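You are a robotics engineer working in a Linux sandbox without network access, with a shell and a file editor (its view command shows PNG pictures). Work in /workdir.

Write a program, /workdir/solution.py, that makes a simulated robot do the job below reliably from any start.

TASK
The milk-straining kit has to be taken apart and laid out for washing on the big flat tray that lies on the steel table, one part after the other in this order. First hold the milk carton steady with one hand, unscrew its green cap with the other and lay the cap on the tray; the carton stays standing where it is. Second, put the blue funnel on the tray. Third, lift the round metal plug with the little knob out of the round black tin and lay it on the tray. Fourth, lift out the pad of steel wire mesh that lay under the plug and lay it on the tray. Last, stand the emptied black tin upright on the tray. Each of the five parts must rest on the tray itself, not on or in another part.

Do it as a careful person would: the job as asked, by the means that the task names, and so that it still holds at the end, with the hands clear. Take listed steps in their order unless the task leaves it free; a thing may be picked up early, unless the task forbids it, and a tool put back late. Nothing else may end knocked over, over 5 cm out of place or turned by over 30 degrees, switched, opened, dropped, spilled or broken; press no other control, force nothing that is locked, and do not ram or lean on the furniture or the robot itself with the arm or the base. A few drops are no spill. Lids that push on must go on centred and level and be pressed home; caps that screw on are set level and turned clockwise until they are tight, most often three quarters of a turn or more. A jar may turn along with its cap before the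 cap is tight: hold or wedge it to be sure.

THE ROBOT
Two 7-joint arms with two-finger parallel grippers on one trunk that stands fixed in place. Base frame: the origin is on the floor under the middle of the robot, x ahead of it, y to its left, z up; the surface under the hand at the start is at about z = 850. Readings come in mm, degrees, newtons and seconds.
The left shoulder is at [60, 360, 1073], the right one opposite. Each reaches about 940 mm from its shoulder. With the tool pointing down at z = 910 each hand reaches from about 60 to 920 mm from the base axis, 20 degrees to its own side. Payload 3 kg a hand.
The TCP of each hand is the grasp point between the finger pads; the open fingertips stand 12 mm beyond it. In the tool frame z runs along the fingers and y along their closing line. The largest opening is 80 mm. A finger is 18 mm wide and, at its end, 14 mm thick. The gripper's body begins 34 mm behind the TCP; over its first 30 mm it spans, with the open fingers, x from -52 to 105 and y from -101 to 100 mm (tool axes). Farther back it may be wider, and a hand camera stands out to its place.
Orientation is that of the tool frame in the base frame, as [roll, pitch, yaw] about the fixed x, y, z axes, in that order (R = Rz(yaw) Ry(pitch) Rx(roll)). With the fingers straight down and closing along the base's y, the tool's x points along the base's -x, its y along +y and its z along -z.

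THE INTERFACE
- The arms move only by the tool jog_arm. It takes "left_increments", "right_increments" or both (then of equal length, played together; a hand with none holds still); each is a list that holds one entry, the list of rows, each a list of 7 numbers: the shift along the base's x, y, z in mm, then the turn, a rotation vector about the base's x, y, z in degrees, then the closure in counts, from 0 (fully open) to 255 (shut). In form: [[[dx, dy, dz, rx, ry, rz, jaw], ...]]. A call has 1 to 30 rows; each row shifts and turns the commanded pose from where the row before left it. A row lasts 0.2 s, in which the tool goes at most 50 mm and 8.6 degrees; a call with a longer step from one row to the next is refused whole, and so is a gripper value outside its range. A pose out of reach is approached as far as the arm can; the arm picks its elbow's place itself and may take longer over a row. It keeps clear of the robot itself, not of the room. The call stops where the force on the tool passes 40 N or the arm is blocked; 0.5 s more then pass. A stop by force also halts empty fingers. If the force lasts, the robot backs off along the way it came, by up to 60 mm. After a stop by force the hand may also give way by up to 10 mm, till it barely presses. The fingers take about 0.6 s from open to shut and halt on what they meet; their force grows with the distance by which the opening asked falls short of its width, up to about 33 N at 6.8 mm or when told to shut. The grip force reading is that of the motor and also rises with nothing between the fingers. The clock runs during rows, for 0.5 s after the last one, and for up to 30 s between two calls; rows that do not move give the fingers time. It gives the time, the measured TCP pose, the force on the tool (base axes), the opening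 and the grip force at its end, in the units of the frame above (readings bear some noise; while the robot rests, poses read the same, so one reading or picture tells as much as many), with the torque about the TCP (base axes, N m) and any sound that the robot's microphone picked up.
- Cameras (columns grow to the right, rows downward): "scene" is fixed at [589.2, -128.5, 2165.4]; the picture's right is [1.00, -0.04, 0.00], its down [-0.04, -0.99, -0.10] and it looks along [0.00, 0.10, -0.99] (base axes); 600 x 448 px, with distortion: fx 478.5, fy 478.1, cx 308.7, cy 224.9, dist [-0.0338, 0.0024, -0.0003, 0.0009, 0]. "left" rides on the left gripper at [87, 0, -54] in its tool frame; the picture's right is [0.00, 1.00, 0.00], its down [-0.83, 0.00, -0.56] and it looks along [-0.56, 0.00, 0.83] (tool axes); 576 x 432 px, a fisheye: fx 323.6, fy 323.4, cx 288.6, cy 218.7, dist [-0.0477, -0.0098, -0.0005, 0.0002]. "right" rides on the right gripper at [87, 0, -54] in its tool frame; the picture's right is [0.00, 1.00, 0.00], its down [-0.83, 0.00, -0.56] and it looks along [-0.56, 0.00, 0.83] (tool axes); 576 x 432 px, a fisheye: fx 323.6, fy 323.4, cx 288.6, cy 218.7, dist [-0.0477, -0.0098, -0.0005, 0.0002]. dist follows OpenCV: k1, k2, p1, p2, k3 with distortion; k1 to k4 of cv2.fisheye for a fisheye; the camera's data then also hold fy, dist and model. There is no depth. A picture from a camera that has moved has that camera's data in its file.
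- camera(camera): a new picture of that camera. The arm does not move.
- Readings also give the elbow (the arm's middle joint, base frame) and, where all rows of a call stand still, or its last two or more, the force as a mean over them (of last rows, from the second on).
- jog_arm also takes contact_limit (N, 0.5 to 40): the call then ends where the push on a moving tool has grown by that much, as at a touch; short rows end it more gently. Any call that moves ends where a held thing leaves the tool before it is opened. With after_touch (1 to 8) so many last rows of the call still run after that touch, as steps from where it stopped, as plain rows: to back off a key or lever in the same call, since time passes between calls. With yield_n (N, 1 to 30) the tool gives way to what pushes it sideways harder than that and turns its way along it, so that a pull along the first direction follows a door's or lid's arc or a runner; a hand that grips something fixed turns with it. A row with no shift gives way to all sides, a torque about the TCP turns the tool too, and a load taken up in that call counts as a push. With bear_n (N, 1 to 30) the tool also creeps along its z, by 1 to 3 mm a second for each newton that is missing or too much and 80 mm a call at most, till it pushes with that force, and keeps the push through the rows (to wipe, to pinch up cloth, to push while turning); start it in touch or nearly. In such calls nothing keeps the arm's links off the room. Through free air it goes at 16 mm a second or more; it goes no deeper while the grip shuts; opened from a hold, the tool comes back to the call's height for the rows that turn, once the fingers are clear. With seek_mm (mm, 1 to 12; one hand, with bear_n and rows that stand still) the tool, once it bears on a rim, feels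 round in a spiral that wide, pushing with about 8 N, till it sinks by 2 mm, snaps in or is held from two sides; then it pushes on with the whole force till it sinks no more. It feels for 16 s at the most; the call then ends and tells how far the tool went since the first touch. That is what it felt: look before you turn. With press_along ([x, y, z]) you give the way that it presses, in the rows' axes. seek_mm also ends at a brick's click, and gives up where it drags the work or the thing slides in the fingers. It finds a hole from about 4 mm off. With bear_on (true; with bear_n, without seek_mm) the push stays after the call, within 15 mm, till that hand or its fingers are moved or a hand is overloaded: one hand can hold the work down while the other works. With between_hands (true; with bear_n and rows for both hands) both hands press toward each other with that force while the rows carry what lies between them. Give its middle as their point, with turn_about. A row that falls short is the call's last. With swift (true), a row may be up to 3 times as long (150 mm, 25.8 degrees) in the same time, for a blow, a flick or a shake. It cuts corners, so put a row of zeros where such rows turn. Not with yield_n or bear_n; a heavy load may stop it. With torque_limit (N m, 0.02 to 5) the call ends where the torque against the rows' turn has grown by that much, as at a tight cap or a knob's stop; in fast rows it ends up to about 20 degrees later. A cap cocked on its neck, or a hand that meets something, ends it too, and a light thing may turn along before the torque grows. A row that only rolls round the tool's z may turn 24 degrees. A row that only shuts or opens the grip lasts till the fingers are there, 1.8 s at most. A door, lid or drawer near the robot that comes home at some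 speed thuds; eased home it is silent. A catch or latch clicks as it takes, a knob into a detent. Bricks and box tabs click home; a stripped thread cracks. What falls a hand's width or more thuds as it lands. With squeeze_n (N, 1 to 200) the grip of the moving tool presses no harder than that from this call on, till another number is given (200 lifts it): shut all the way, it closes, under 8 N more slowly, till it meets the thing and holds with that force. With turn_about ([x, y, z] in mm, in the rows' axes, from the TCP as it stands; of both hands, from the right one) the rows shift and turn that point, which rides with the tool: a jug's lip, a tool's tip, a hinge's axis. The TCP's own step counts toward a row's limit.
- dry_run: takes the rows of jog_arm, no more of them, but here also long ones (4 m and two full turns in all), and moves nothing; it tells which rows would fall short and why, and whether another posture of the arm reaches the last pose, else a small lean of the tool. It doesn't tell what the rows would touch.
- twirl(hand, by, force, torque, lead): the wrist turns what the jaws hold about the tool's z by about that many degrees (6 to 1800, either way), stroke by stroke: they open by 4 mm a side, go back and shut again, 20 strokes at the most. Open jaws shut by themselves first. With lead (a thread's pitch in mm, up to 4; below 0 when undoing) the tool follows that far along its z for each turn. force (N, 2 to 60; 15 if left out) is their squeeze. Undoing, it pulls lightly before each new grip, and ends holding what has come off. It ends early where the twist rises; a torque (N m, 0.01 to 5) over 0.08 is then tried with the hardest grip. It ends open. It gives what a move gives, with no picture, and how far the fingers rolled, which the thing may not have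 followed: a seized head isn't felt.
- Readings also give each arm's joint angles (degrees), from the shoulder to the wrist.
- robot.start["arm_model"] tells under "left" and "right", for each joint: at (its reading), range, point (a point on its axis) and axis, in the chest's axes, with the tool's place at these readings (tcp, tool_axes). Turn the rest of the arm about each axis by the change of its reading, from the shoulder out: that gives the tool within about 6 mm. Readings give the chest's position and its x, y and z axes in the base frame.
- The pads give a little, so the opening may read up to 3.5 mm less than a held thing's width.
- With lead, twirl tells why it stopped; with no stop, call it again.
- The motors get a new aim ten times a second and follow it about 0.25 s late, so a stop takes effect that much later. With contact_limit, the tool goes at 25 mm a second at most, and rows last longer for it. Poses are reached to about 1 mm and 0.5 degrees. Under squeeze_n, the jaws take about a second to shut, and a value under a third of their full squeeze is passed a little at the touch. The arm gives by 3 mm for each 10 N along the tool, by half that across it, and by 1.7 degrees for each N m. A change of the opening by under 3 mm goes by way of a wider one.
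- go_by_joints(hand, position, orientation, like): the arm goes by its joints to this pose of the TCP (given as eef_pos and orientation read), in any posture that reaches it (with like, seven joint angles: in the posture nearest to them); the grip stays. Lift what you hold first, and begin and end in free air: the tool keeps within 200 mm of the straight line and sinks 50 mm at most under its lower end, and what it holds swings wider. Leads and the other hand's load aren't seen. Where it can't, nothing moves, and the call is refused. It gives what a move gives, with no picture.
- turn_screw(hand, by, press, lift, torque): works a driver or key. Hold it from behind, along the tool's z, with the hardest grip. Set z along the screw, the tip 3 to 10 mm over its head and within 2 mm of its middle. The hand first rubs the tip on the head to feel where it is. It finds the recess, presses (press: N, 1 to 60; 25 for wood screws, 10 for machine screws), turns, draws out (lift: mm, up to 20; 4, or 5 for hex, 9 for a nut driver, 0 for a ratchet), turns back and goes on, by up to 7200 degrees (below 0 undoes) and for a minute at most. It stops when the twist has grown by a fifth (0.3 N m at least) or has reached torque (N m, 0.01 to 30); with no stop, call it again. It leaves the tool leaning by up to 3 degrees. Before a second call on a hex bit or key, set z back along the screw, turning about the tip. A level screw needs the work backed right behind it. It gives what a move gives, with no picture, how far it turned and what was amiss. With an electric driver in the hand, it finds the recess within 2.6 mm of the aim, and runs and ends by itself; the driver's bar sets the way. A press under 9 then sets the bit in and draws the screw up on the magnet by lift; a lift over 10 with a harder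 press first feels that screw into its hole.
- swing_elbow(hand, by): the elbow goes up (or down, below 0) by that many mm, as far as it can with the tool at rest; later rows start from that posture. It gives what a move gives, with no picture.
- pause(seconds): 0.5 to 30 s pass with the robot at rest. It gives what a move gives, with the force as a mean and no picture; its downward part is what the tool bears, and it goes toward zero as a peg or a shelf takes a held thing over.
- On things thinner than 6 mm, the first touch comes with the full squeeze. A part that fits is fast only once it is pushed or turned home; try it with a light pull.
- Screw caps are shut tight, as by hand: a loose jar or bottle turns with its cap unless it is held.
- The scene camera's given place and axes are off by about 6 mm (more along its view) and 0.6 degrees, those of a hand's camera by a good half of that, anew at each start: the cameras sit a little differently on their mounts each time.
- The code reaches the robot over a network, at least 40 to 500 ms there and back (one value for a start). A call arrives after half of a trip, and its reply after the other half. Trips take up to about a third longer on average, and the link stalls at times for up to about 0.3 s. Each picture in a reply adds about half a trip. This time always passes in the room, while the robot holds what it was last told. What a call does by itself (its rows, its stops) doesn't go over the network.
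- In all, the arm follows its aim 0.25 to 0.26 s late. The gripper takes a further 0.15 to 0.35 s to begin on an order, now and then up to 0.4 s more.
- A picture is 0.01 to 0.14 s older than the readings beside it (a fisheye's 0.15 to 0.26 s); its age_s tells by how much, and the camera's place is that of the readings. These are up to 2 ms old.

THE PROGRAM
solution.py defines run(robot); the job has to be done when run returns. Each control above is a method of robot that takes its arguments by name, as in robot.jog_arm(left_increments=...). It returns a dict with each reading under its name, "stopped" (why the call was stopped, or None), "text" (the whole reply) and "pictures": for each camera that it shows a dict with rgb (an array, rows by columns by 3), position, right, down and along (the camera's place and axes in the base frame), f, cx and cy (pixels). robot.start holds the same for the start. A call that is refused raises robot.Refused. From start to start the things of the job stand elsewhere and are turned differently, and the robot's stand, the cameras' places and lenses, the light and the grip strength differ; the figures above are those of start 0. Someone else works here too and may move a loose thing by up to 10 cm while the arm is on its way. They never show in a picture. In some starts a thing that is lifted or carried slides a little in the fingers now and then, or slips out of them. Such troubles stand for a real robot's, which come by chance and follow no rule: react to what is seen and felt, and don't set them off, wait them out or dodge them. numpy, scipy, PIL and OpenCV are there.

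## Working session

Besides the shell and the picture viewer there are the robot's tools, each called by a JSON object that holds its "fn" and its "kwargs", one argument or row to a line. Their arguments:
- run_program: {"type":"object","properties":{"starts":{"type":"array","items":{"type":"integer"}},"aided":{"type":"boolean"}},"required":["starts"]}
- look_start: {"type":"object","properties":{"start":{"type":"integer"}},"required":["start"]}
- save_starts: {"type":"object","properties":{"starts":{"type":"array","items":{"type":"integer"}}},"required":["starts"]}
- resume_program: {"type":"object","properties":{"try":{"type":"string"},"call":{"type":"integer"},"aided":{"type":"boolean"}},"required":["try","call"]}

Start 0 reads:
t: 0.0
left_eef_pos: [505.1, 284.3, 1198.6]
left_orientation: [-180.0, 0.0, 180.0]
left_contact_force: [0.6, -0.3, -0.5]
left_moment: [0.02, 0.0, -0.02]
left_grip_width: 80.1
left_grip_force: 0.1
left_joint angles: [3.0, -19.9, 5.6, 120.8, 1.9, 79.0, 7.9]
left_elbow: [28.3, 354.6, 1397.6]
right_eef_pos: [589.4, -128.2, 1230.0]
right_orientation: [-180.0, 0.0, -180.0]
right_contact_force: [0.2, 0.8, 0.0]
right_moment: [0.02, 0.0, -0.01]
right_grip_width: 80.2
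right_grip_force: 0.1
right_joint angles: [18.9, 3.4, 4.9, 91.0, -0.3, 85.7, 23.9]
right_elbow: [150.3, -320.8, 1385.0]
chest position: [0.1, 0.1, 1072.9]
chest axes: [[1.0, -0.0002, 0.0], [0.0002, 1.0, 0.0], [0.0, 0.0, 1.0]]
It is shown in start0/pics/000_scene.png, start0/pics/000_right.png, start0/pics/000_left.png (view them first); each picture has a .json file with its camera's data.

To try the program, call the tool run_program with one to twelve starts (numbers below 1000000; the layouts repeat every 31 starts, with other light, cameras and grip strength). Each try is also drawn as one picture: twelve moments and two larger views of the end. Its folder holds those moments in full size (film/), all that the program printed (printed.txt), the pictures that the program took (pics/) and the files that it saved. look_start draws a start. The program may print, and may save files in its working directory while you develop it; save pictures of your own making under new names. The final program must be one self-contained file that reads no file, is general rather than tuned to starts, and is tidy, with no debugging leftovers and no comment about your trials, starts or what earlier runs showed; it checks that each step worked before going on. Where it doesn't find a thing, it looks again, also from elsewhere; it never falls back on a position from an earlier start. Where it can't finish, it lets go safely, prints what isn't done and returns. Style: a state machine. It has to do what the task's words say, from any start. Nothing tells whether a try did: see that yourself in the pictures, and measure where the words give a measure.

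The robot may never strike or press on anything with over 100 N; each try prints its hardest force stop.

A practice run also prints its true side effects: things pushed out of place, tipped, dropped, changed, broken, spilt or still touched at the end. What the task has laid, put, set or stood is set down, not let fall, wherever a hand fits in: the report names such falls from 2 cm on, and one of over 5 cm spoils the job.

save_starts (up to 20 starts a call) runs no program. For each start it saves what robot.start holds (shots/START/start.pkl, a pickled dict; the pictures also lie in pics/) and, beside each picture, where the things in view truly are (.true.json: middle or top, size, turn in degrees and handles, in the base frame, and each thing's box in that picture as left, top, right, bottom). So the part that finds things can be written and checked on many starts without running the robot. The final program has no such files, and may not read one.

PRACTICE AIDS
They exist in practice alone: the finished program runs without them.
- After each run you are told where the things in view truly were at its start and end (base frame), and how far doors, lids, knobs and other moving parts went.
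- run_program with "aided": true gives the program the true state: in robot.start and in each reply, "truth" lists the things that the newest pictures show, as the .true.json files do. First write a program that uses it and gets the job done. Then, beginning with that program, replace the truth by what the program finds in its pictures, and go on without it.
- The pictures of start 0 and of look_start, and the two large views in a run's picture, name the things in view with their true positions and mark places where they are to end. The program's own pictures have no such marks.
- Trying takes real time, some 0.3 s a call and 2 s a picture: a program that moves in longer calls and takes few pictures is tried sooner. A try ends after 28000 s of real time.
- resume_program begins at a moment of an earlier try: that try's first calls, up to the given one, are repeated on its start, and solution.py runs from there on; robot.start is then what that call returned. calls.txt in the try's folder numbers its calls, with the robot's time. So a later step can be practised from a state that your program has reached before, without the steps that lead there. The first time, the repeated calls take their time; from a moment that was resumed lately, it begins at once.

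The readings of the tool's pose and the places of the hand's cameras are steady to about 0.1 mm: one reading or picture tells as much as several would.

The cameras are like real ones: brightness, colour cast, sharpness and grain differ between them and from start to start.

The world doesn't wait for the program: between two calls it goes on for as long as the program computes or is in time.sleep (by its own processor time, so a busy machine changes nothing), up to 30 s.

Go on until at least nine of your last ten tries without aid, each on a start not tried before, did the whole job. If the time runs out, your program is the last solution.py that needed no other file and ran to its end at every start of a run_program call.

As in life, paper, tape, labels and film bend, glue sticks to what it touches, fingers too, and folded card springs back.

```bash
cd /workdir; ls -laR . | head -50; cat start0/pics/*.json; nproc; free -g; python3 -c "import cv2, scipy, numpy; print(cv2.__version__, scipy.__version__, numpy.__version__)"; pip list 2>/dev/null
```

```text
.:
total 16
drwxr-xr-x  4 agent agent 4096 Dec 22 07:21 .
drwxr-xr-x 22 root  root  4096 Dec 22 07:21 ..
drwxr-xr-x  2 agent agent 4096 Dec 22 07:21 pics
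drwxr-xr-x  3 agent agent 4096 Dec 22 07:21 start0

./pics:
total 8
drwxr-xr-x 2 agent agent 4096 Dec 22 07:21 .
drwxr-xr-x 4 agent agent 4096 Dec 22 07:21 ..

./start0:
total 12
drwxr-xr-x 3 agent agent 4096 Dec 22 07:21 .
drwxr-xr-x 4 agent agent 4096 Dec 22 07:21 ..
drwxr-xr-x 2 agent agent 4096 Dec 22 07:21 pics

./start0/pics:
total 924
drwxr-xr-x 2 agent agent   4096 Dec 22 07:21 .
drwxr-xr-x 3 agent agent   4096 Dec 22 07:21 ..
-rw-r--r-- 1 agent agent    270 Jan  1  1970 000_left.json
-rw-r--r-- 1 agent agent 294014 Jan  1  1970 000_left.png
-rw-r--r-- 1 agent agent    270 Jan  1  1970 000_right.json
-rw-r--r-- 1 agent agent 290937 Jan  1  1970 000_right.png
-rw-r--r-- 1 agent agent    275 Jan  1  1970 000_scene.json
-rw-r--r-- 1 agent agent 334557 Jan  1  1970 000_scene.png
{"position": [418.2, 285.1, 1251.2], "right": [0.0002, 1.0, -0.0006], "down": [0.827, 0.0001, 0.5621], "along": [0.5621, -0.0006, -0.827], "f": 323.6, "cx": 288.6, "cy": 218.7, "fy": 323.4, "dist": [-0.0477, -0.0098, -0.0005, 0.0002], "model": "fisheye", "age_s": 0.243}{"position": [502.2, -128.1, 1283.1], "right": [0.0005, 1.0, -0.0007], "down": [0.8272, 0.0, 0.5621], "along": [0.5621, -0.0008, -0.8272], "f": 323.6, "cx": 288.6, "cy": 218.7, "fy": 323.4, "dist": [-0.0477, -0.0098, -0.0005, 0.0002], "model": "fisheye", "age_s": 0.218}{"position": [589.2, -128.5, 2165.4], "right": [0.999, -0.0445, 0.0], "down": [-0.0442, -0.9935, -0.1047], "along": [0.0047, 0.1046, -0.9945], "f": 478.5, "cx": 308.7, "cy": 224.9, "fy": 478.1, "dist": [-0.0338, 0.0024, -0.0003, 0.0009, 0], "model": "radial", "age_s": 0.048}2
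               total        used        free      shared  buff/cache   available
Mem:               3           0           3           0           0           3
Swap:              0           0           0
4.12.0 1.16.1 2.3.5
```

View /workdir/start0/pics/000_scene.png

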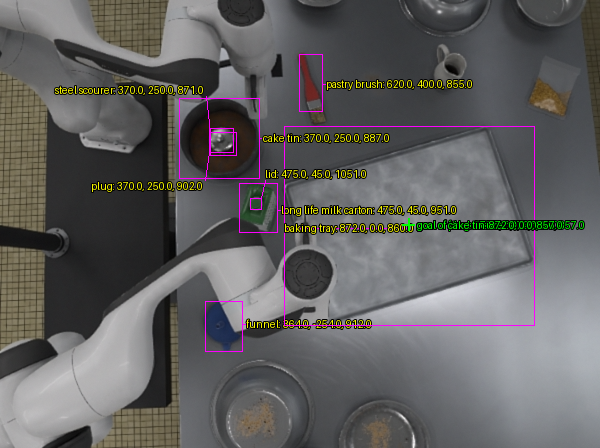

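View /workdir/start0/pics/000_right.png

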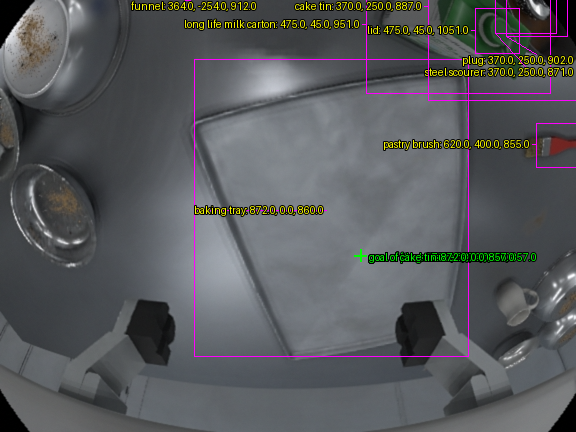

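View /workdir/start0/pics/000_left.png

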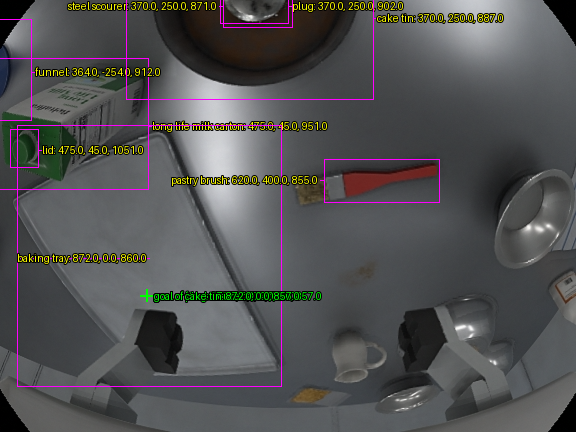

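{"fn": "save_starts", "kwargs": {
  "starts": [0,1,2,3,4,5,6,7,8,9,10,11,12,13,14,15,16,17,18,19]
}}

```text
shots/0: start.pkl, pics/000_scene.true.json, pics/000_right.true.json, pics/000_left.true.json
shots/1: start.pkl, pics/000_scene.true.json, pics/000_right.true.json, pics/000_left.true.json
shots/2: start.pkl, pics/000_scene.true.json, pics/000_right.true.json, pics/000_left.true.json
shots/3: start.pkl, pics/000_scene.true.json, pics/000_right.true.json, pics/000_left.true.json
shots/4: start.pkl, pics/000_scene.true.json, pics/000_right.true.json, pics/000_left.true.json
shots/5: start.pkl, pics/000_scene.true.json, pics/000_right.true.json, pics/000_left.true.json
shots/6: start.pkl, pics/000_scene.true.json, pics/000_right.true.json, pics/000_left.true.json
shots/7: start.pkl, pics/000_scene.true.json, pics/000_right.true.json, pics/000_left.true.json
shots/8: start.pkl, pics/000_scene.true.json, pics/000_right.true.json, pics/000_left.true.json
shots/9: start.pkl, pics/000_scene.true.json, pics/000_right.true.json, pics/000_left.true.json
shots/10: start.pkl, pics/000_scene.true.json, pics/000_right.true.json, pics/000_left.true.json
shots/11: start.pkl, pics/000_scene.true.json, pics/000_right.true.json, pics/000_left.true.json
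shots/12: start.pkl, pics/000_scene.true.json, pics/000_right.true.json, pics/000_left.true.json
shots/13: start.pkl, pics/000_scene.true.json, pics/000_right.true.json, pics/000_left.true.json
shots/14: start.pkl, pics/000_scene.true.json, pics/000_right.true.json, pics/000_left.true.json
shots/15: start.pkl, pics/000_scene.true.json, pics/000_right.true.json, pics/000_left.true.json
shots/16: start.pkl, pics/000_scene.true.json, pics/000_right.true.json, pics/000_left.true.json
shots/17: start.pkl, pics/000_scene.true.json, pics/000_right.true.json, pics/000_left.true.json
shots/18: start.pkl, pics/000_scene.true.json, pics/000_right.true.json, pics/000_left.true.json
shots/19: start.pkl, pics/000_scene.true.json, pics/000_right.true.json, pics/000_left.true.json
```

```bash
cd /workdir; ls . shots shots/0 shots/0/pics; cat shots/0/pics/000_scene.true.json; python3 -c "
import pickle
d=pickle.load(open('shots/0/start.pkl','rb'))
for k,v in d.items():
    if k=='pictures':
        for c,p in v.items(): print(c,{a:(b if a!='rgb' else b.shape) for a,b in p.items()})
    else: print(k,':',v)
"
```

```text
.:
pics
shots
start0

shots:
0
1
10
11
12
13
14
15
16
17
18
19
2
3
4
5
6
7
8
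9

shots/0:
pics
start.pkl

shots/0/pics:
000_left.json
000_left.png
000_left.true.json
000_right.json
000_right.png
000_right.true.json
000_scene.json
000_scene.png
000_scene.true.json
{"time_s": 0.0, "things": [{"name": "long life milk carton", "centre": [475.0, 45.0, 951.0], "size": [90.0, 61.0, 203.0], "yaw": 71.0, "tilt": 0, "foot_top_z": [850.0, 1053.0], "box": [239, 183, 277, 232]}, {"name": "funnel", "centre": [364.0, -254.0, 912.0], "size": [135.0, 115.0, 125.0], "yaw": -91.0, "tilt": 0, "foot_top_z": [850.0, 975.0], "box": [205, 301, 242, 351]}, {"name": "baking tray", "centre": [872.0, 0.0, 860.0], "size": [600.0, 400.0, 20.0], "yaw": 14.0, "tilt": 0, "foot_top_z": [850.0, 870.0], "box": [284, 126, 534, 325]}, {"name": "plug", "centre": [370.0, 250.0, 902.0], "size": [68.0, 68.0, 27.0], "yaw": -90.0, "tilt": 0, "foot_top_z": [889.0, 916.0], "handles": [[370.0, 250.0, 911.0]], "box": [209, 128, 233, 152]}, {"name": "steel scourer", "centre": [370.0, 250.0, 871.0], "size": [74.0, 74.0, 35.0], "yaw": -90.0, "tilt": 0, "foot_top_z": [854.0, 889.0], "box": [210, 132, 236, 155]}, {"name": "cake tin", "centre": [370.0, 250.0, 887.0], "size": [210.0, 207.0, 75.0], "yaw": -90.0, "tilt": 0, "foot_top_z": [850.0, 925.0], "box": [179, 98, 259, 178]}, {"name": "lid", "centre": [475.0, 45.0, 1051.0], "size": [27.0, 27.0, 11.0], "yaw": 71.0, "tilt": 0, "foot_top_z": [1045.0, 1056.0], "box": [250, 198, 261, 209]}, {"name": "pastry brush", "centre": [620.0, 400.0, 855.0], "size": [210.0, 38.0, 11.0], "yaw": -78.0, "tilt": 0, "foot_top_z": [849.0, 861.0], "box": [299, 54, 322, 111]}]}stopped : None
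text : t: 0.0
left_eef_pos: [505.1, 284.3, 1198.6]
left_orientation: [-180.0, 0.0, 180.0]
left_contact_force: [0.6, -0.3, -0.5]
left_moment: [0.02, 0.0, -0.02]
left_grip_width: 80.1
left_grip_force: 0.1
left_joint angles: [3.0, -19.9, 5.6, 120.8, 1.9, 79.0, 7.9]
left_elbow: [28.3, 354.6, 1397.6]
right_eef_pos: [589.4, -128.2, 1230.0]
right_orientation: [-180.0, 0.0, -180.0]
right_contact_force: [0.2, 0.8, 0.0]
right_moment: [0.02, 0.0, -0.01]
right_grip_width: 80.2
right_grip_force: 0.1
right_joint angles: [18.9, 3.4, 4.9, 91.0, -0.3, 85.7, 23.9]
right_elbow: [150.3, -320.8, 1385.0]
chest position: [0.1, 0.1, 1072.9]
chest axes: [[1.0, -0.0002, 0.0], [0.0002, 1.0, 0.0], [0.0, 0.0, 1.0]]
t : 0.0
left_eef_pos : [505.1, 284.3, 1198.6]
left_orientation : [-180.0, 0.0, 180.0]
left_contact_force : [0.6, -0.3, -0.5]
left_moment : [0.02, 0.0, -0.02]
left_grip_width : 80.1
left_grip_force : 0.1
left_joint angles : [3.0, -19.9, 5.6, 120.8, 1.9, 79.0, 7.9]
left_elbow : [28.3, 354.6, 1397.6]
right_eef_pos : [589.4, -128.2, 1230.0]
right_orientation : [-180.0, 0.0, -180.0]
right_contact_force : [0.2, 0.8, 0.0]
right_moment : [0.02, 0.0, -0.01]
right_grip_width : 80.2
right_grip_force : 0.1
right_joint angles : [18.9, 3.4, 4.9, 91.0, -0.3, 85.7, 23.9]
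right_elbow : [150.3, -320.8, 1385.0]
chest position : [0.1, 0.1, 1072.9]
chest axes : [[1.0, -0.0002, 0.0], [0.0002, 1.0, 0.0], [0.0, 0.0, 1.0]]
scene {'position': array([ 589.2, -128.5, 2165.4]), 'right': array([ 0.999 , -0.0445,  0.    ]), 'down': array([-0.0442, -0.9935, -0.1047]), 'along': array([ 0.0047,  0.1046, -0.9945]), 'f': 478.5, 'cx': 308.7, 'cy': 224.9, 'fy': 478.1, 'dist': array([-0.0338,  0.0024, -0.0003,  0.0009,  0.    ]), 'model': 'radial', 'age_s': 0.048, 'rgb': (448, 600, 3)}
right {'position': array([ 502.2, -128.1, 1283.1]), 'right': array([ 5.e-04,  1.e+00, -7.e-04]), 'down': array([0.8272, 0.    , 0.5621]), 'along': array([ 5.621e-01, -8.000e-04, -8.272e-01]), 'f': 323.6, 'cx': 288.6, 'cy': 218.7, 'fy': 323.4, 'dist': array([-0.0477, -0.0098, -0.0005,  0.0002]), 'model': 'fisheye', 'age_s': 0.218, 'rgb': (432, 576, 3)}
left {'position': array([ 418.2,  285.1, 1251.2]), 'right': array([ 2.e-04,  1.e+00, -6.e-04]), 'down': array([8.270e-01, 1.000e-04, 5.621e-01]), 'along': array([ 5.621e-01, -6.000e-04, -8.270e-01]), 'f': 323.6, 'cx': 288.6, 'cy': 218.7, 'fy': 323.4, 'dist': array([-0.0477, -0.0098, -0.0005,  0.0002]), 'model': 'fisheye', 'age_s': 0.243, 'rgb': (432, 576, 3)}
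arm_model : {'left': {'at': [3.03, -19.88, 5.61, 120.83, 1.94, 78.98, 7.93], 'range': [[-164.0, 164.0], [-99.0, 99.0], [-164.0, 164.0], [6.0, 174.0], [-164.0, 164.0], [-33.0, 179.0], [-209.0, 119.0]], 'point': [[60.0, 360.0, 0.0], [60.0, 360.0, 0.0], [-47.3, 365.7, 297.2], [29.3, 353.6, 325.1], [417.9, 296.6, 332.6], [417.9, 296.6, 332.6], [505.0, 284.4, 225.6]], 'axis': [[0.0, 0.0, -1.0], [0.0529, 0.9986, 0.0], [0.3397, -0.018, -0.9404], [0.1444, 0.989, 0.0332], [-0.9722, 0.1355, 0.1912], [0.138, 0.9904, 0.0], [0.0, 0.0, 1.0]], 'slides': [False, False, False, False, False, False, False], 'tcp': [505.0, 284.4, 125.6], 'tool_axes': [[-1.0, 0.0001, 0.0], [0.0001, 1.0, 0.0], [0.0, 0.0, -1.0]]}, 'right': {'at': [18.93, 3.35, 4.92, 90.98, -0.29, 85.69, 23.87], 'range': [[-164.0, 164.0], [-99.0, 99.0], [-164.0, 164.0], [6.0, 174.0], [-164.0, 164.0], [-33.0, 179.0], [-209.0, 119.0]], 'point': [[60.0, -360.0, 0.0], [60.0, -360.0, 0.0], [77.5, -354.0, 315.5], [152.8, -320.7, 310.7], [508.8, -163.7, 364.0], [508.8, -163.7, 364.0], [589.3, -128.1, 257.0]], 'axis': [[0.0, 0.0, 1.0], [-0.3244, 0.9459, 0.0], [0.0553, 0.019, 0.9983], [-0.4041, 0.9147, 0.005], [0.912, 0.4033, -0.0753], [-0.4045, 0.9146, 0.0], [-0.0001, 0.0, -1.0]], 'slides': [False, False, False, False, False, False, False], 'tcp': [589.3, -128.1, 157.0], 'tool_axes': [[-1.0, 0.0003, 0.0001], [0.0003, 1.0, 0.0], [-0.0001, 0.0, -1.0]]}}
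```

{"fn": "save_starts", "kwargs": {
  "starts": [20,21,22,23,24,25,26,27,28,29,30]
}}

```text
shots/20: start.pkl, pics/000_scene.true.json, pics/000_right.true.json, pics/000_left.true.json
shots/21: start.pkl, pics/000_scene.true.json, pics/000_right.true.json, pics/000_left.true.json
shots/22: start.pkl, pics/000_scene.true.json, pics/000_right.true.json, pics/000_left.true.json
shots/23: start.pkl, pics/000_scene.true.json, pics/000_right.true.json, pics/000_left.true.json
shots/24: start.pkl, pics/000_scene.true.json, pics/000_right.true.json, pics/000_left.true.json
shots/25: start.pkl, pics/000_scene.true.json, pics/000_right.true.json, pics/000_left.true.json
shots/26: start.pkl, pics/000_scene.true.json, pics/000_right.true.json, pics/000_left.true.json
shots/27: start.pkl, pics/000_scene.true.json, pics/000_right.true.json, pics/000_left.true.json
shots/28: start.pkl, pics/000_scene.true.json, pics/000_right.true.json, pics/000_left.true.json
shots/29: start.pkl, pics/000_scene.true.json, pics/000_right.true.json, pics/000_left.true.json
shots/30: start.pkl, pics/000_scene.true.json, pics/000_right.true.json, pics/000_left.true.json
```

```bash
cd /workdir; python3 -c "
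import json,pickle
for s in range(31):
    try: t=json.load(open(f'shots/{s}/pics/000_scene.true.json'))['things']
    except: continue
    d=pickle.load(open(f'shots/{s}/start.pkl','rb'))
    print(s, 'L',d['left_eef_pos'],'R',d['right_eef_pos'],'chest',d['chest position'], d['pictures']['scene']['position'])
    for x in t: print('    ',x['name'],x['centre'],x['size'],x['yaw'],x['tilt'],x['foot_top_z'])
" | head -120
```

```text
0 L [505.1, 284.3, 1198.6] R [589.4, -128.2, 1230.0] chest [0.1, 0.1, 1072.9] [ 589.2 -128.5 2165.4]
     long life milk carton [475.0, 45.0, 951.0] [90.0, 61.0, 203.0] 71.0 0 [850.0, 1053.0]
     funnel [364.0, -254.0, 912.0] [135.0, 115.0, 125.0] -91.0 0 [850.0, 975.0]
     baking tray [872.0, 0.0, 860.0] [600.0, 400.0, 20.0] 14.0 0 [850.0, 870.0]
     plug [370.0, 250.0, 902.0] [68.0, 68.0, 27.0] -90.0 0 [889.0, 916.0]
     steel scourer [370.0, 250.0, 871.0] [74.0, 74.0, 35.0] -90.0 0 [854.0, 889.0]
     cake tin [370.0, 250.0, 887.0] [210.0, 207.0, 75.0] -90.0 0 [850.0, 925.0]
     lid [475.0, 45.0, 1051.0] [27.0, 27.0, 11.0] 71.0 0 [1045.0, 1056.0]
     pastry brush [620.0, 400.0, 855.0] [210.0, 38.0, 11.0] -78.0 0 [849.0, 861.0]
1 L [473.8, 104.7, 1288.4] R [552.0, -293.0, 1215.2] chest [-0.1, -0.2, 1073.0] [ 284.7 1110.3 1787.6]
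     long life milk carton [413.0, -45.0, 951.0] [90.0, 61.0, 203.0] -152.0 0 [850.0, 1053.0]
     funnel [378.0, -234.0, 912.0] [135.0, 115.0, 125.0] -110.0 0 [850.0, 975.0]
     baking tray [804.0, -208.0, 860.0] [600.0, 400.0, 20.0] -3.0 0 [850.0, 870.0]
     plug [420.0, 150.0, 902.0] [68.0, 68.0, 27.0] -90.0 0 [889.0, 916.0]
     steel scourer [420.0, 150.0, 871.0] [74.0, 74.0, 35.0] -90.0 0 [854.0, 889.0]
     cake tin [420.0, 150.0, 887.0] [210.0, 207.0, 75.0] -90.0 0 [850.0, 925.0]
     lid [413.0, -45.0, 1051.0] [27.0, 27.0, 11.0] -152.0 0 [1045.0, 1056.0]
     deep steel basin [502.0, -589.0, 889.0] [275.0, 275.0, 78.0] -90.0 180 [850.0, 928.0]
2 L [560.8, 218.3, 1288.8] R [487.5, -218.4, 1218.2] chest [0.0, 0.0, 1073.1] [ 775.3   10.4 2083.4]
     long life milk carton [485.0, -154.0, 951.0] [90.0, 61.0, 203.0] 163.0 0 [850.0, 1053.0]
     funnel [314.0, -240.0, 912.0] [135.0, 115.0, 125.0] -83.0 0 [850.0, 975.0]
     baking tray [750.0, -60.0, 860.0] [600.0, 400.0, 20.0] -90.0 0 [850.0, 870.0]
     plug [370.0, 200.0, 902.0] [68.0, 68.0, 27.0] -90.0 0 [889.0, 916.0]
     steel scourer [370.0, 200.0, 871.0] [74.0, 74.0, 35.0] -90.0 0 [854.0, 889.0]
     cake tin [370.0, 200.0, 887.0] [210.0, 207.0, 75.0] -90.0 0 [850.0, 925.0]
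     lid [485.0, -154.0, 1051.0] [27.0, 27.0, 11.0] 163.0 0 [1045.0, 1056.0]
3 L [542.4, 210.6, 1261.1] R [477.9, -221.4, 1292.6] chest [-0.0, 0.0, 1073.0] [ 334.  -842.3 1733.6]
     long life milk carton [318.0, -73.0, 951.0] [90.0, 61.0, 203.0] 19.0 0 [850.0, 1053.0]
     funnel [337.0, -244.0, 912.0] [135.0, 115.0, 125.0] -109.0 0 [850.0, 975.0]
     baking tray [848.0, -47.0, 860.0] [600.0, 400.0, 20.0] -10.0 0 [850.0, 870.0]
     plug [370.0, 250.0, 902.0] [68.0, 68.0, 27.0] -90.0 0 [889.0, 916.0]
     steel scourer [370.0, 250.0, 871.0] [74.0, 74.0, 35.0] -90.0 0 [854.0, 889.0]
     cake tin [370.0, 250.0, 887.0] [210.0, 207.0, 75.0] -90.0 0 [850.0, 925.0]
     lid [318.0, -73.0, 1051.0] [27.0, 27.0, 11.0] 19.0 0 [1045.0, 1056.0]
4 L [602.1, 314.9, 1233.1] R [586.5, -187.4, 1267.7] chest [0.1, 0.0, 1073.0] [ 254.5  175.4 2060.4]
     long life milk carton [347.0, -96.0, 951.0] [90.0, 61.0, 203.0] 0.0 0 [850.0, 1053.0]
     funnel [341.0, -235.0, 912.0] [135.0, 115.0, 125.0] 45.0 0 [850.0, 975.0]
     baking tray [750.0, -60.0, 860.0] [600.0, 400.0, 20.0] -90.0 0 [850.0, 870.0]
     plug [370.0, 200.0, 902.0] [68.0, 68.0, 27.0] -90.0 0 [889.0, 916.0]
     steel scourer [370.0, 200.0, 871.0] [74.0, 74.0, 35.0] -90.0 0 [854.0, 889.0]
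     cake tin [370.0, 200.0, 887.0] [210.0, 207.0, 75.0] -90.0 0 [850.0, 925.0]
     lid [347.0, -96.0, 1051.0] [27.0, 27.0, 11.0] 0.0 0 [1045.0, 1056.0]
     pastry brush [620.0, 350.0, 855.0] [210.0, 38.0, 11.0] -78.0 0 [849.0, 861.0]
5 L [571.7, 176.5, 1191.5] R [455.3, -259.1, 1273.2] chest [-0.1, -0.1, 1073.0] [ 344.3 1033.1 1938.2]
     long life milk carton [349.0, -191.0, 951.0] [90.0, 61.0, 203.0] -169.0 0 [850.0, 1053.0]
     funnel [486.0, -318.0, 912.0] [135.0, 115.0, 125.0] -92.0 0 [850.0, 975.0]
     baking tray [930.0, -229.0, 860.0] [600.0, 400.0, 20.0] 91.0 0 [850.0, 870.0]
     plug [420.0, 150.0, 902.0] [68.0, 68.0, 27.0] -90.0 0 [889.0, 916.0]
     steel scourer [420.0, 150.0, 871.0] [74.0, 74.0, 35.0] -90.0 0 [854.0, 889.0]
     cake tin [420.0, 150.0, 887.0] [210.0, 207.0, 75.0] -90.0 0 [850.0, 925.0]
     lid [349.0, -191.0, 1051.0] [27.0, 27.0, 11.0] -169.0 0 [1045.0, 1056.0]
     pastry brush [670.0, 300.0, 855.0] [210.0, 38.0, 11.0] -78.0 0 [849.0, 861.0]
6 L [635.4, 217.1, 1186.9] R [536.0, -205.5, 1231.0] chest [-0.1, 0.1, 1073.1] [ -97.9 1013.9 1610.7]
     long life milk carton [425.0, -138.0, 951.0] [90.0, 61.0, 203.0] -95.0 0 [850.0, 1053.0]
     funnel [427.0, -324.0, 912.0] [135.0, 115.0, 125.0] 0.0 0 [850.0, 975.0]
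     baking tray [800.0, -60.0, 860.0] [600.0, 400.0, 20.0] -90.0 0 [850.0, 870.0]
     plug [420.0, 200.0, 902.0] [68.0, 68.0, 27.0] -90.0 0 [889.0, 916.0]
     steel scourer [420.0, 200.0, 871.0] [74.0, 74.0, 35.0] -90.0 0 [854.0, 889.0]
     cake tin [420.0, 200.0, 887.0] [210.0, 207.0, 75.0] -90.0 0 [850.0, 925.0]
     lid [425.0, -138.0, 1051.0] [27.0, 27.0, 11.0] -95.0 0 [1045.0, 1056.0]
     pastry brush [670.0, 350.0, 855.0] [210.0, 38.0, 11.0] -78.0 0 [849.0, 861.0]
7 L [605.5, 327.3, 1214.6] R [531.1, -221.0, 1230.5] chest [0.0, 0.3, 1073.1] [ 516.6  135.8 2197.8]
     long life milk carton [462.0, 36.0, 951.0] [90.0, 61.0, 203.0] 160.0 0 [850.0, 1053.0]
     funnel [362.0, -173.0, 912.0] [135.0, 115.0, 125.0] 13.0 0 [850.0, 975.0]
     baking tray [916.0, -54.0, 860.0] [600.0, 400.0, 20.0] 172.0 0 [850.0, 870.0]
     plug [370.0, 250.0, 902.0] [68.0, 68.0, 27.0] -90.0 0 [889.0, 916.0]
     steel scourer [370.0, 250.0, 871.0] [74.0, 74.0, 35.0] -90.0 0 [854.0, 889.0]
     cake tin [370.0, 250.0, 887.0] [210.0, 207.0, 75.0] -90.0 0 [850.0, 925.0]
     lid [462.0, 36.0, 1051.0] [27.0, 27.0, 11.0] 160.0 0 [1045.0, 1056.0]
     pastry brush [620.0, 400.0, 855.0] [210.0, 38.0, 11.0] -78.0 0 [849.0, 861.0]
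     deep steel basin [452.0, -490.0, 889.0] [275.0, 275.0, 78.0] -90.0 180 [850.0, 928.0]
8 L [559.3, 274.5, 1232.6] R [605.5, -200.0, 1248.6] chest [0.1, -0.2, 1073.0] [ -90.2  720.3 1286.8]
     long life milk carton [411.0, -18.0, 951.0] [90.0, 61.0, 203.0] -88.0 0 [850.0, 1053.0]
     funnel [434.0, -196.0, 912.0] [135.0, 115.0, 125.0] -150.0 0 [850.0, 975.0]
     baking tray [861.0, -47.0, 860.0] [600.0, 400.0, 20.0] -177.0 0 [850.0, 870.0]
     plug [420.0, 200.0, 902.0] [68.0, 68.0, 27.0] -90.0 0 [889.0, 916.0]
     steel scourer [420.0, 200.0, 871.0] [74.0, 74.0, 35.0] -90.0 0 [854.0, 889.0]
     cake tin [420.0, 200.0, 887.0] [210.0, 207.0, 75.0] -90.0 0 [850.0, 925.0]
     lid [411.0, -18.0, 1051.0] [27.0, 27.0, 11.0] -88.0 0 [1045.0, 1056.0]
     pastry brush [670.0, 350.0, 855.0] [210.0, 38.0, 11.0] -78.0 0 [849.0, 861.0]
9 L [537.3, 293.0, 1290.6] R [507.1, -200.6, 1267.4] chest [-0.0, -0.0, 1072.9] [ 419.1   75.2 2158.3]
     long life milk carton [377.0, 9.0, 951.0] [90.0, 61.0, 203.0] 146.0 0 [850.0, 1053.0]
     funnel [379.0, -221.0, 912.0] [135.0, 115.0, 125.0] 18.0 0 [850.0, 975.0]
     baking tray [832.0, -128.0, 860.0] [600.0, 400.0, 20.0] 11.0 0 [850.0, 870.0]
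     plug [370.0, 200.0, 902.0] [68.0, 68.0, 27.0] -90.0 0 [889.0, 916.0]
     steel scourer [370.0, 200.0, 871.0] [74.0, 74.0, 35.0] -90.0 0 [854.0, 889.0]
     cake tin [370.0, 200.0, 887.0] [210.0, 207.0, 75.0] -90.0 0 [850.0, 925.0]
     lid [377.0, 9.0, 1051.0] [27.0, 27.0, 11.0] 146.0 0 [1045.0, 1056.0]
     pastry brush [620.0, 350.0, 855.0] [210.0, 38.0, 11.0] -78.0 0 [849.0, 861.0]
10 L [516.0, 317.5, 1229.2] R [630.0, -216.0, 1264.0] chest [0.1, -0.2, 1073.0] [ 303.6   15.3 2088.8]
     long life milk carton [541.0, -121.0, 951.0] [90.0, 61.0, 203.0] 94.0 0 [850.0, 1053.0]
     funnel [352.0, 2.0, 912.0] [135.0, 115.0, 125.0] 159.0 0 [850.0, 975.0]
     baking tray [800.0, -10.0, 860.0] [600.0, 400.0, 20.0] -90.0 0 [850.0, 870.0]
     plug [420.0, 250.0, 902.0] [68.0, 68.0, 27.0] -90.0 0 [889.0, 916.0]
     steel scourer [420.0, 250.0, 871.0] [74.0, 74.0, 35.0] -90.0 0 [854.0, 889.0]
     cake tin [420.0, 250.0, 887.0] [210.0, 207.0, 75.0] -90.0 0 [850.0, 925.0]
     lid [541.0, -121.0, 1051.0] [27.0, 27.0, 11.0] 94.0 0 [1045.0, 1056.0]
     pastry brush [670.0, 400.0, 855.0] [210.0, 38.0, 11.0] -78.0 0 [849.0, 861.0]
11 L [536.9, 182.5, 1192.0] R [605.7, -295.8, 1273.2] chest [0.1, 0.1, 1072.9] [ 417.7 -384.8 2067.2]
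     long life milk carton [388.0, -63.0, 951.0] [90.0, 61.0, 203.0] 137.0 0 [850.0, 1053.0]
     funnel [503.0, -325.0, 912.0] [135.0, 115.0, 125.0] 102.0 0 [850.0, 975.0]
     baking tray [850.0, -110.0, 860.0] [600.0, 400.0, 20.0] -90.0 0 [850.0, 870.0]
     plug [470.0, 150.0, 902.0] [68.0, 68.0, 27.0] -90.0 0 [889.0, 916.0]
     steel scourer [470.0, 150.0, 871.0] [74.0, 74.0, 35.0] -90.0 0 [854.0, 889.0]
     cake tin [470.0, 150.0, 887.0] [210.0, 207.0, 75.0] -90.0 0 [850.0, 925.0]
     lid [388.0, -63.0, 1051.0] [27.0, 27.0, 11.0] 137.0 0 [1045.0, 1056.0]
     pastry brush [720.0, 300.0, 855.0] [210.0, 38.0, 11.0] -78.0 0 [849.0, 861.0]
12 L [538.4, 244.3, 1199.8] R [605.0, -255.3, 1208.1] chest [-0.1, 0.3, 1073.0] [ -16.8  865.3 1454.4]
     long life milk carton [532.0, 97.0, 951.0] [90.0, 61.0, 203.0] -82.0 0 [850.0, 1053.0]
     funnel [311.0, -266.0, 912.0] [135.0, 115.0, 125.0] -16.0 0 [850.0, 975.0]
     baking tray [912.0, -59.0, 860.0] [600.0, 400.0, 20.0] 98.0 0 [850.0, 870.0]
     plug [370.0, 250.0, 902.0] [68.0, 68.0, 27.0] -90.0 0 [889.0, 916.0]
     steel scourer [370.0, 250.0, 871.0] [74.0, 74.0, 35.0] -90.0 0 [854.0, 889.0]
     cake tin [370.0, 250.0, 887.0] [210.0, 207.0, 75.0] -90.0 0 [850.0, 925.0]
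     lid [532.0, 97.0, 1051.0] [27.0, 27.0, 11.0] -82.0 0 [1045.0, 1056.0]
     pastry brush [620.0, 400.0, 855.0] [210.0, 38.0, 11.0] -78.0 0 [849.0, 861.0]
     deep steel basin [452.0, -490.0, 889.0] [275.0, 275.0, 78.0] -90.0 180 [850.0, 928.0]
13 L [467.6, 282.2, 1199.8] R [605.1, -219.3, 1284.5] chest [0.0, 0.0, 1073.0] [ 186.3 -215.1 2041.4]
     long life milk carton [328.0, 17.0, 951.0] [90.0, 61.0, 203.0] -177.0 0 [850.0, 1053.0]
     funnel [393.0, -201.0, 912.0] [135.0, 115.0, 125.0] 112.0 0 [850.0, 975.0]Exception ignored on flushing sys.stdout:
BrokenPipeError: [Errno 32] Broken pipe
```

```bash
cd /workdir; python3 -c "
import json,pickle
for s in range(31):
    T={}
    for c in ['scene','left','right']:
        for x in json.load(open(f'shots/{s}/pics/000_{c}.true.json'))['things']: T[x['name']]=x
    d=pickle.load(open(f'shots/{s}/start.pkl','rb'))
    f=lambda n: (f'{int(T[n][\"centre\"][0])},{int(T[n][\"centre\"][1])},{int(T[n][\"yaw\"])}' if n in T else '-')
    main=['long life milk carton','funnel','baking tray','cake tin']
    print(s,' | '.join(f(n) for n in main), 'cam',d['pictures']['scene']['position'].astype(int), [ (n[:6],f(n)) for n in T if n not in main+['lid','plug','steel scourer']], set(tuple(T[n]['size']) for n in main if n in T)-{(90,61,203),(135,115,125),(600,400,20),(210,207,75)})
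"
mkdir -p view; python3 -c "
from PIL import Image
for k,(a,b) in enumerate([(0,12),(12,24),(24,31)]):
    im=Image.new('RGB',(1800,448*((b-a+2)//3)))
    for i,s in enumerate(range(a,b)):
        im.paste(Image.open(f'shots/{s}/pics/000_scene.png'),((i%3)*600,(i//3)*448))
    im.save(f'view/scenes{k}.png')
"
```

```text
0 475,45,71 | 364,-254,-91 | 872,0,14 | 370,250,-90 cam [ 589 -128 2165] [('pastry', '620,400,-78')] set()
1 413,-45,-152 | 378,-234,-110 | 804,-208,-3 | 420,150,-90 cam [ 284 1110 1787] [('deep s', '502,-589,-90')] set()
2 485,-154,163 | 314,-240,-83 | 750,-60,-90 | 370,200,-90 cam [ 775   10 2083] [] set()
3 318,-73,19 | 337,-244,-109 | 848,-47,-10 | 370,250,-90 cam [ 334 -842 1733] [] set()
4 347,-96,0 | 341,-235,45 | 750,-60,-90 | 370,200,-90 cam [ 254  175 2060] [('pastry', '620,350,-78')] set()
5 349,-191,-169 | 486,-318,-92 | 930,-229,91 | 420,150,-90 cam [ 344 1033 1938] [('pastry', '670,300,-78')] set()
6 425,-138,-95 | 427,-324,0 | 800,-60,-90 | 420,200,-90 cam [ -97 1013 1610] [('pastry', '670,350,-78')] set()
7 462,36,160 | 362,-173,13 | 916,-54,172 | 370,250,-90 cam [ 516  135 2197] [('pastry', '620,400,-78'), ('deep s', '452,-490,-90')] set()
8 411,-18,-88 | 434,-196,-150 | 861,-47,-177 | 420,200,-90 cam [ -90  720 1286] [('pastry', '670,350,-78')] set()
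9 377,9,146 | 379,-221,18 | 832,-128,11 | 370,200,-90 cam [ 419   75 2158] [('pastry', '620,350,-78')] set()
10 541,-121,94 | 352,2,159 | 800,-10,-90 | 420,250,-90 cam [ 303   15 2088] [('pastry', '670,400,-78')] set()
11 388,-63,137 | 503,-325,102 | 850,-110,-90 | 470,150,-90 cam [ 417 -384 2067] [('pastry', '720,300,-78')] set()
12 532,97,-82 | 311,-266,-16 | 912,-59,98 | 370,250,-90 cam [ -16  865 1454] [('pastry', '620,400,-78'), ('deep s', '452,-490,-90')] set()
13 328,17,-177 | 393,-201,112 | 800,-10,-90 | 420,250,-90 cam [ 186 -215 2041] [('pastry', '670,400,-78')] set()
14 523,14,158 | 462,-213,63 | 800,-60,-90 | 420,200,-90 cam [ 876 -236 2033] [('pastry', '670,350,-78')] set()
15 322,-20,136 | 349,-179,-81 | 838,-94,0 | 420,250,-90 cam [ 985  151 2111] [] set()
16 371,-72,156 | 497,-225,96 | 838,-128,92 | 370,250,-90 cam [ 212 -101 2098] [('pastry', '620,400,-78'), ('deep s', '452,-490,-90')] set()
17 451,65,125 | 278,-207,-95 | 872,0,-173 | 370,250,-90 cam [ 427  252 2165] [('pastry', '620,400,-78')] set()
18 478,-136,135 | 434,-289,174 | 854,-34,2 | 420,200,-90 cam [ 954 -227 2045] [('pastry', '670,350,-78')] set()
19 412,6,135 | 372,-183,-160 | 865,-79,-155 | 370,200,-90 cam [ 406 -379 2125] [('pastry', '620,350,-78'), ('deep s', '452,-540,-90')] set()
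20 400,-71,178 | 451,-274,151 | 870,-132,-176 | 320,200,-90 cam [ 963   21 2153] [('pastry', '570,350,-78')] set()
21 510,-29,-138 | 440,-371,170 | 800,-110,-90 | 420,150,-90 cam [ 338  919 1953] [] set()
22 337,-105,-78 | 502,-182,59 | 800,-60,-90 | 420,200,-90 cam [ -174 -1190  1372] [] set()
23 532,-113,-66 | 405,-283,-172 | 800,-60,-90 | 420,200,-90 cam [ 121 -855 1457] [] set()
24 521,-294,72 | 390,-286,177 | 811,-122,89 | 470,150,-90 cam [ 809  241 2035] [] set()
25 319,13,48 | 392,-181,-133 | 914,-38,-171 | 420,250,-90 cam [ 362 -203 2164] [('deep s', '502,-489,-90'), ('pastry', '670,400,-78')] set()
26 361,68,39 | 401,-183,68 | 823,-21,1 | 370,250,-90 cam [ 423  131 2123] [('pastry', '620,400,-78')] set()
27 321,28,-23 | 489,-173,134 | 800,-60,-90 | 420,200,-90 cam [ 307 -721 1840] [('pastry', '670,350,-78')] set()
28 515,-26,-176 | 400,-223,-75 | 850,-10,-90 | 470,250,-90 cam [ 398  -78 2100] [('pastry', '720,400,-78')] set()
29 292,55,10 | 402,-190,-3 | 893,-37,-164 | 370,250,-90 cam [1052   -3 2166] [('pastry', '620,400,-78')] set()
30 467,-35,-31 | 439,-267,148 | 750,-110,-90 | 370,150,-90 cam [ 451 -858 1727] [('pastry', '620,300,-78')] set()
```

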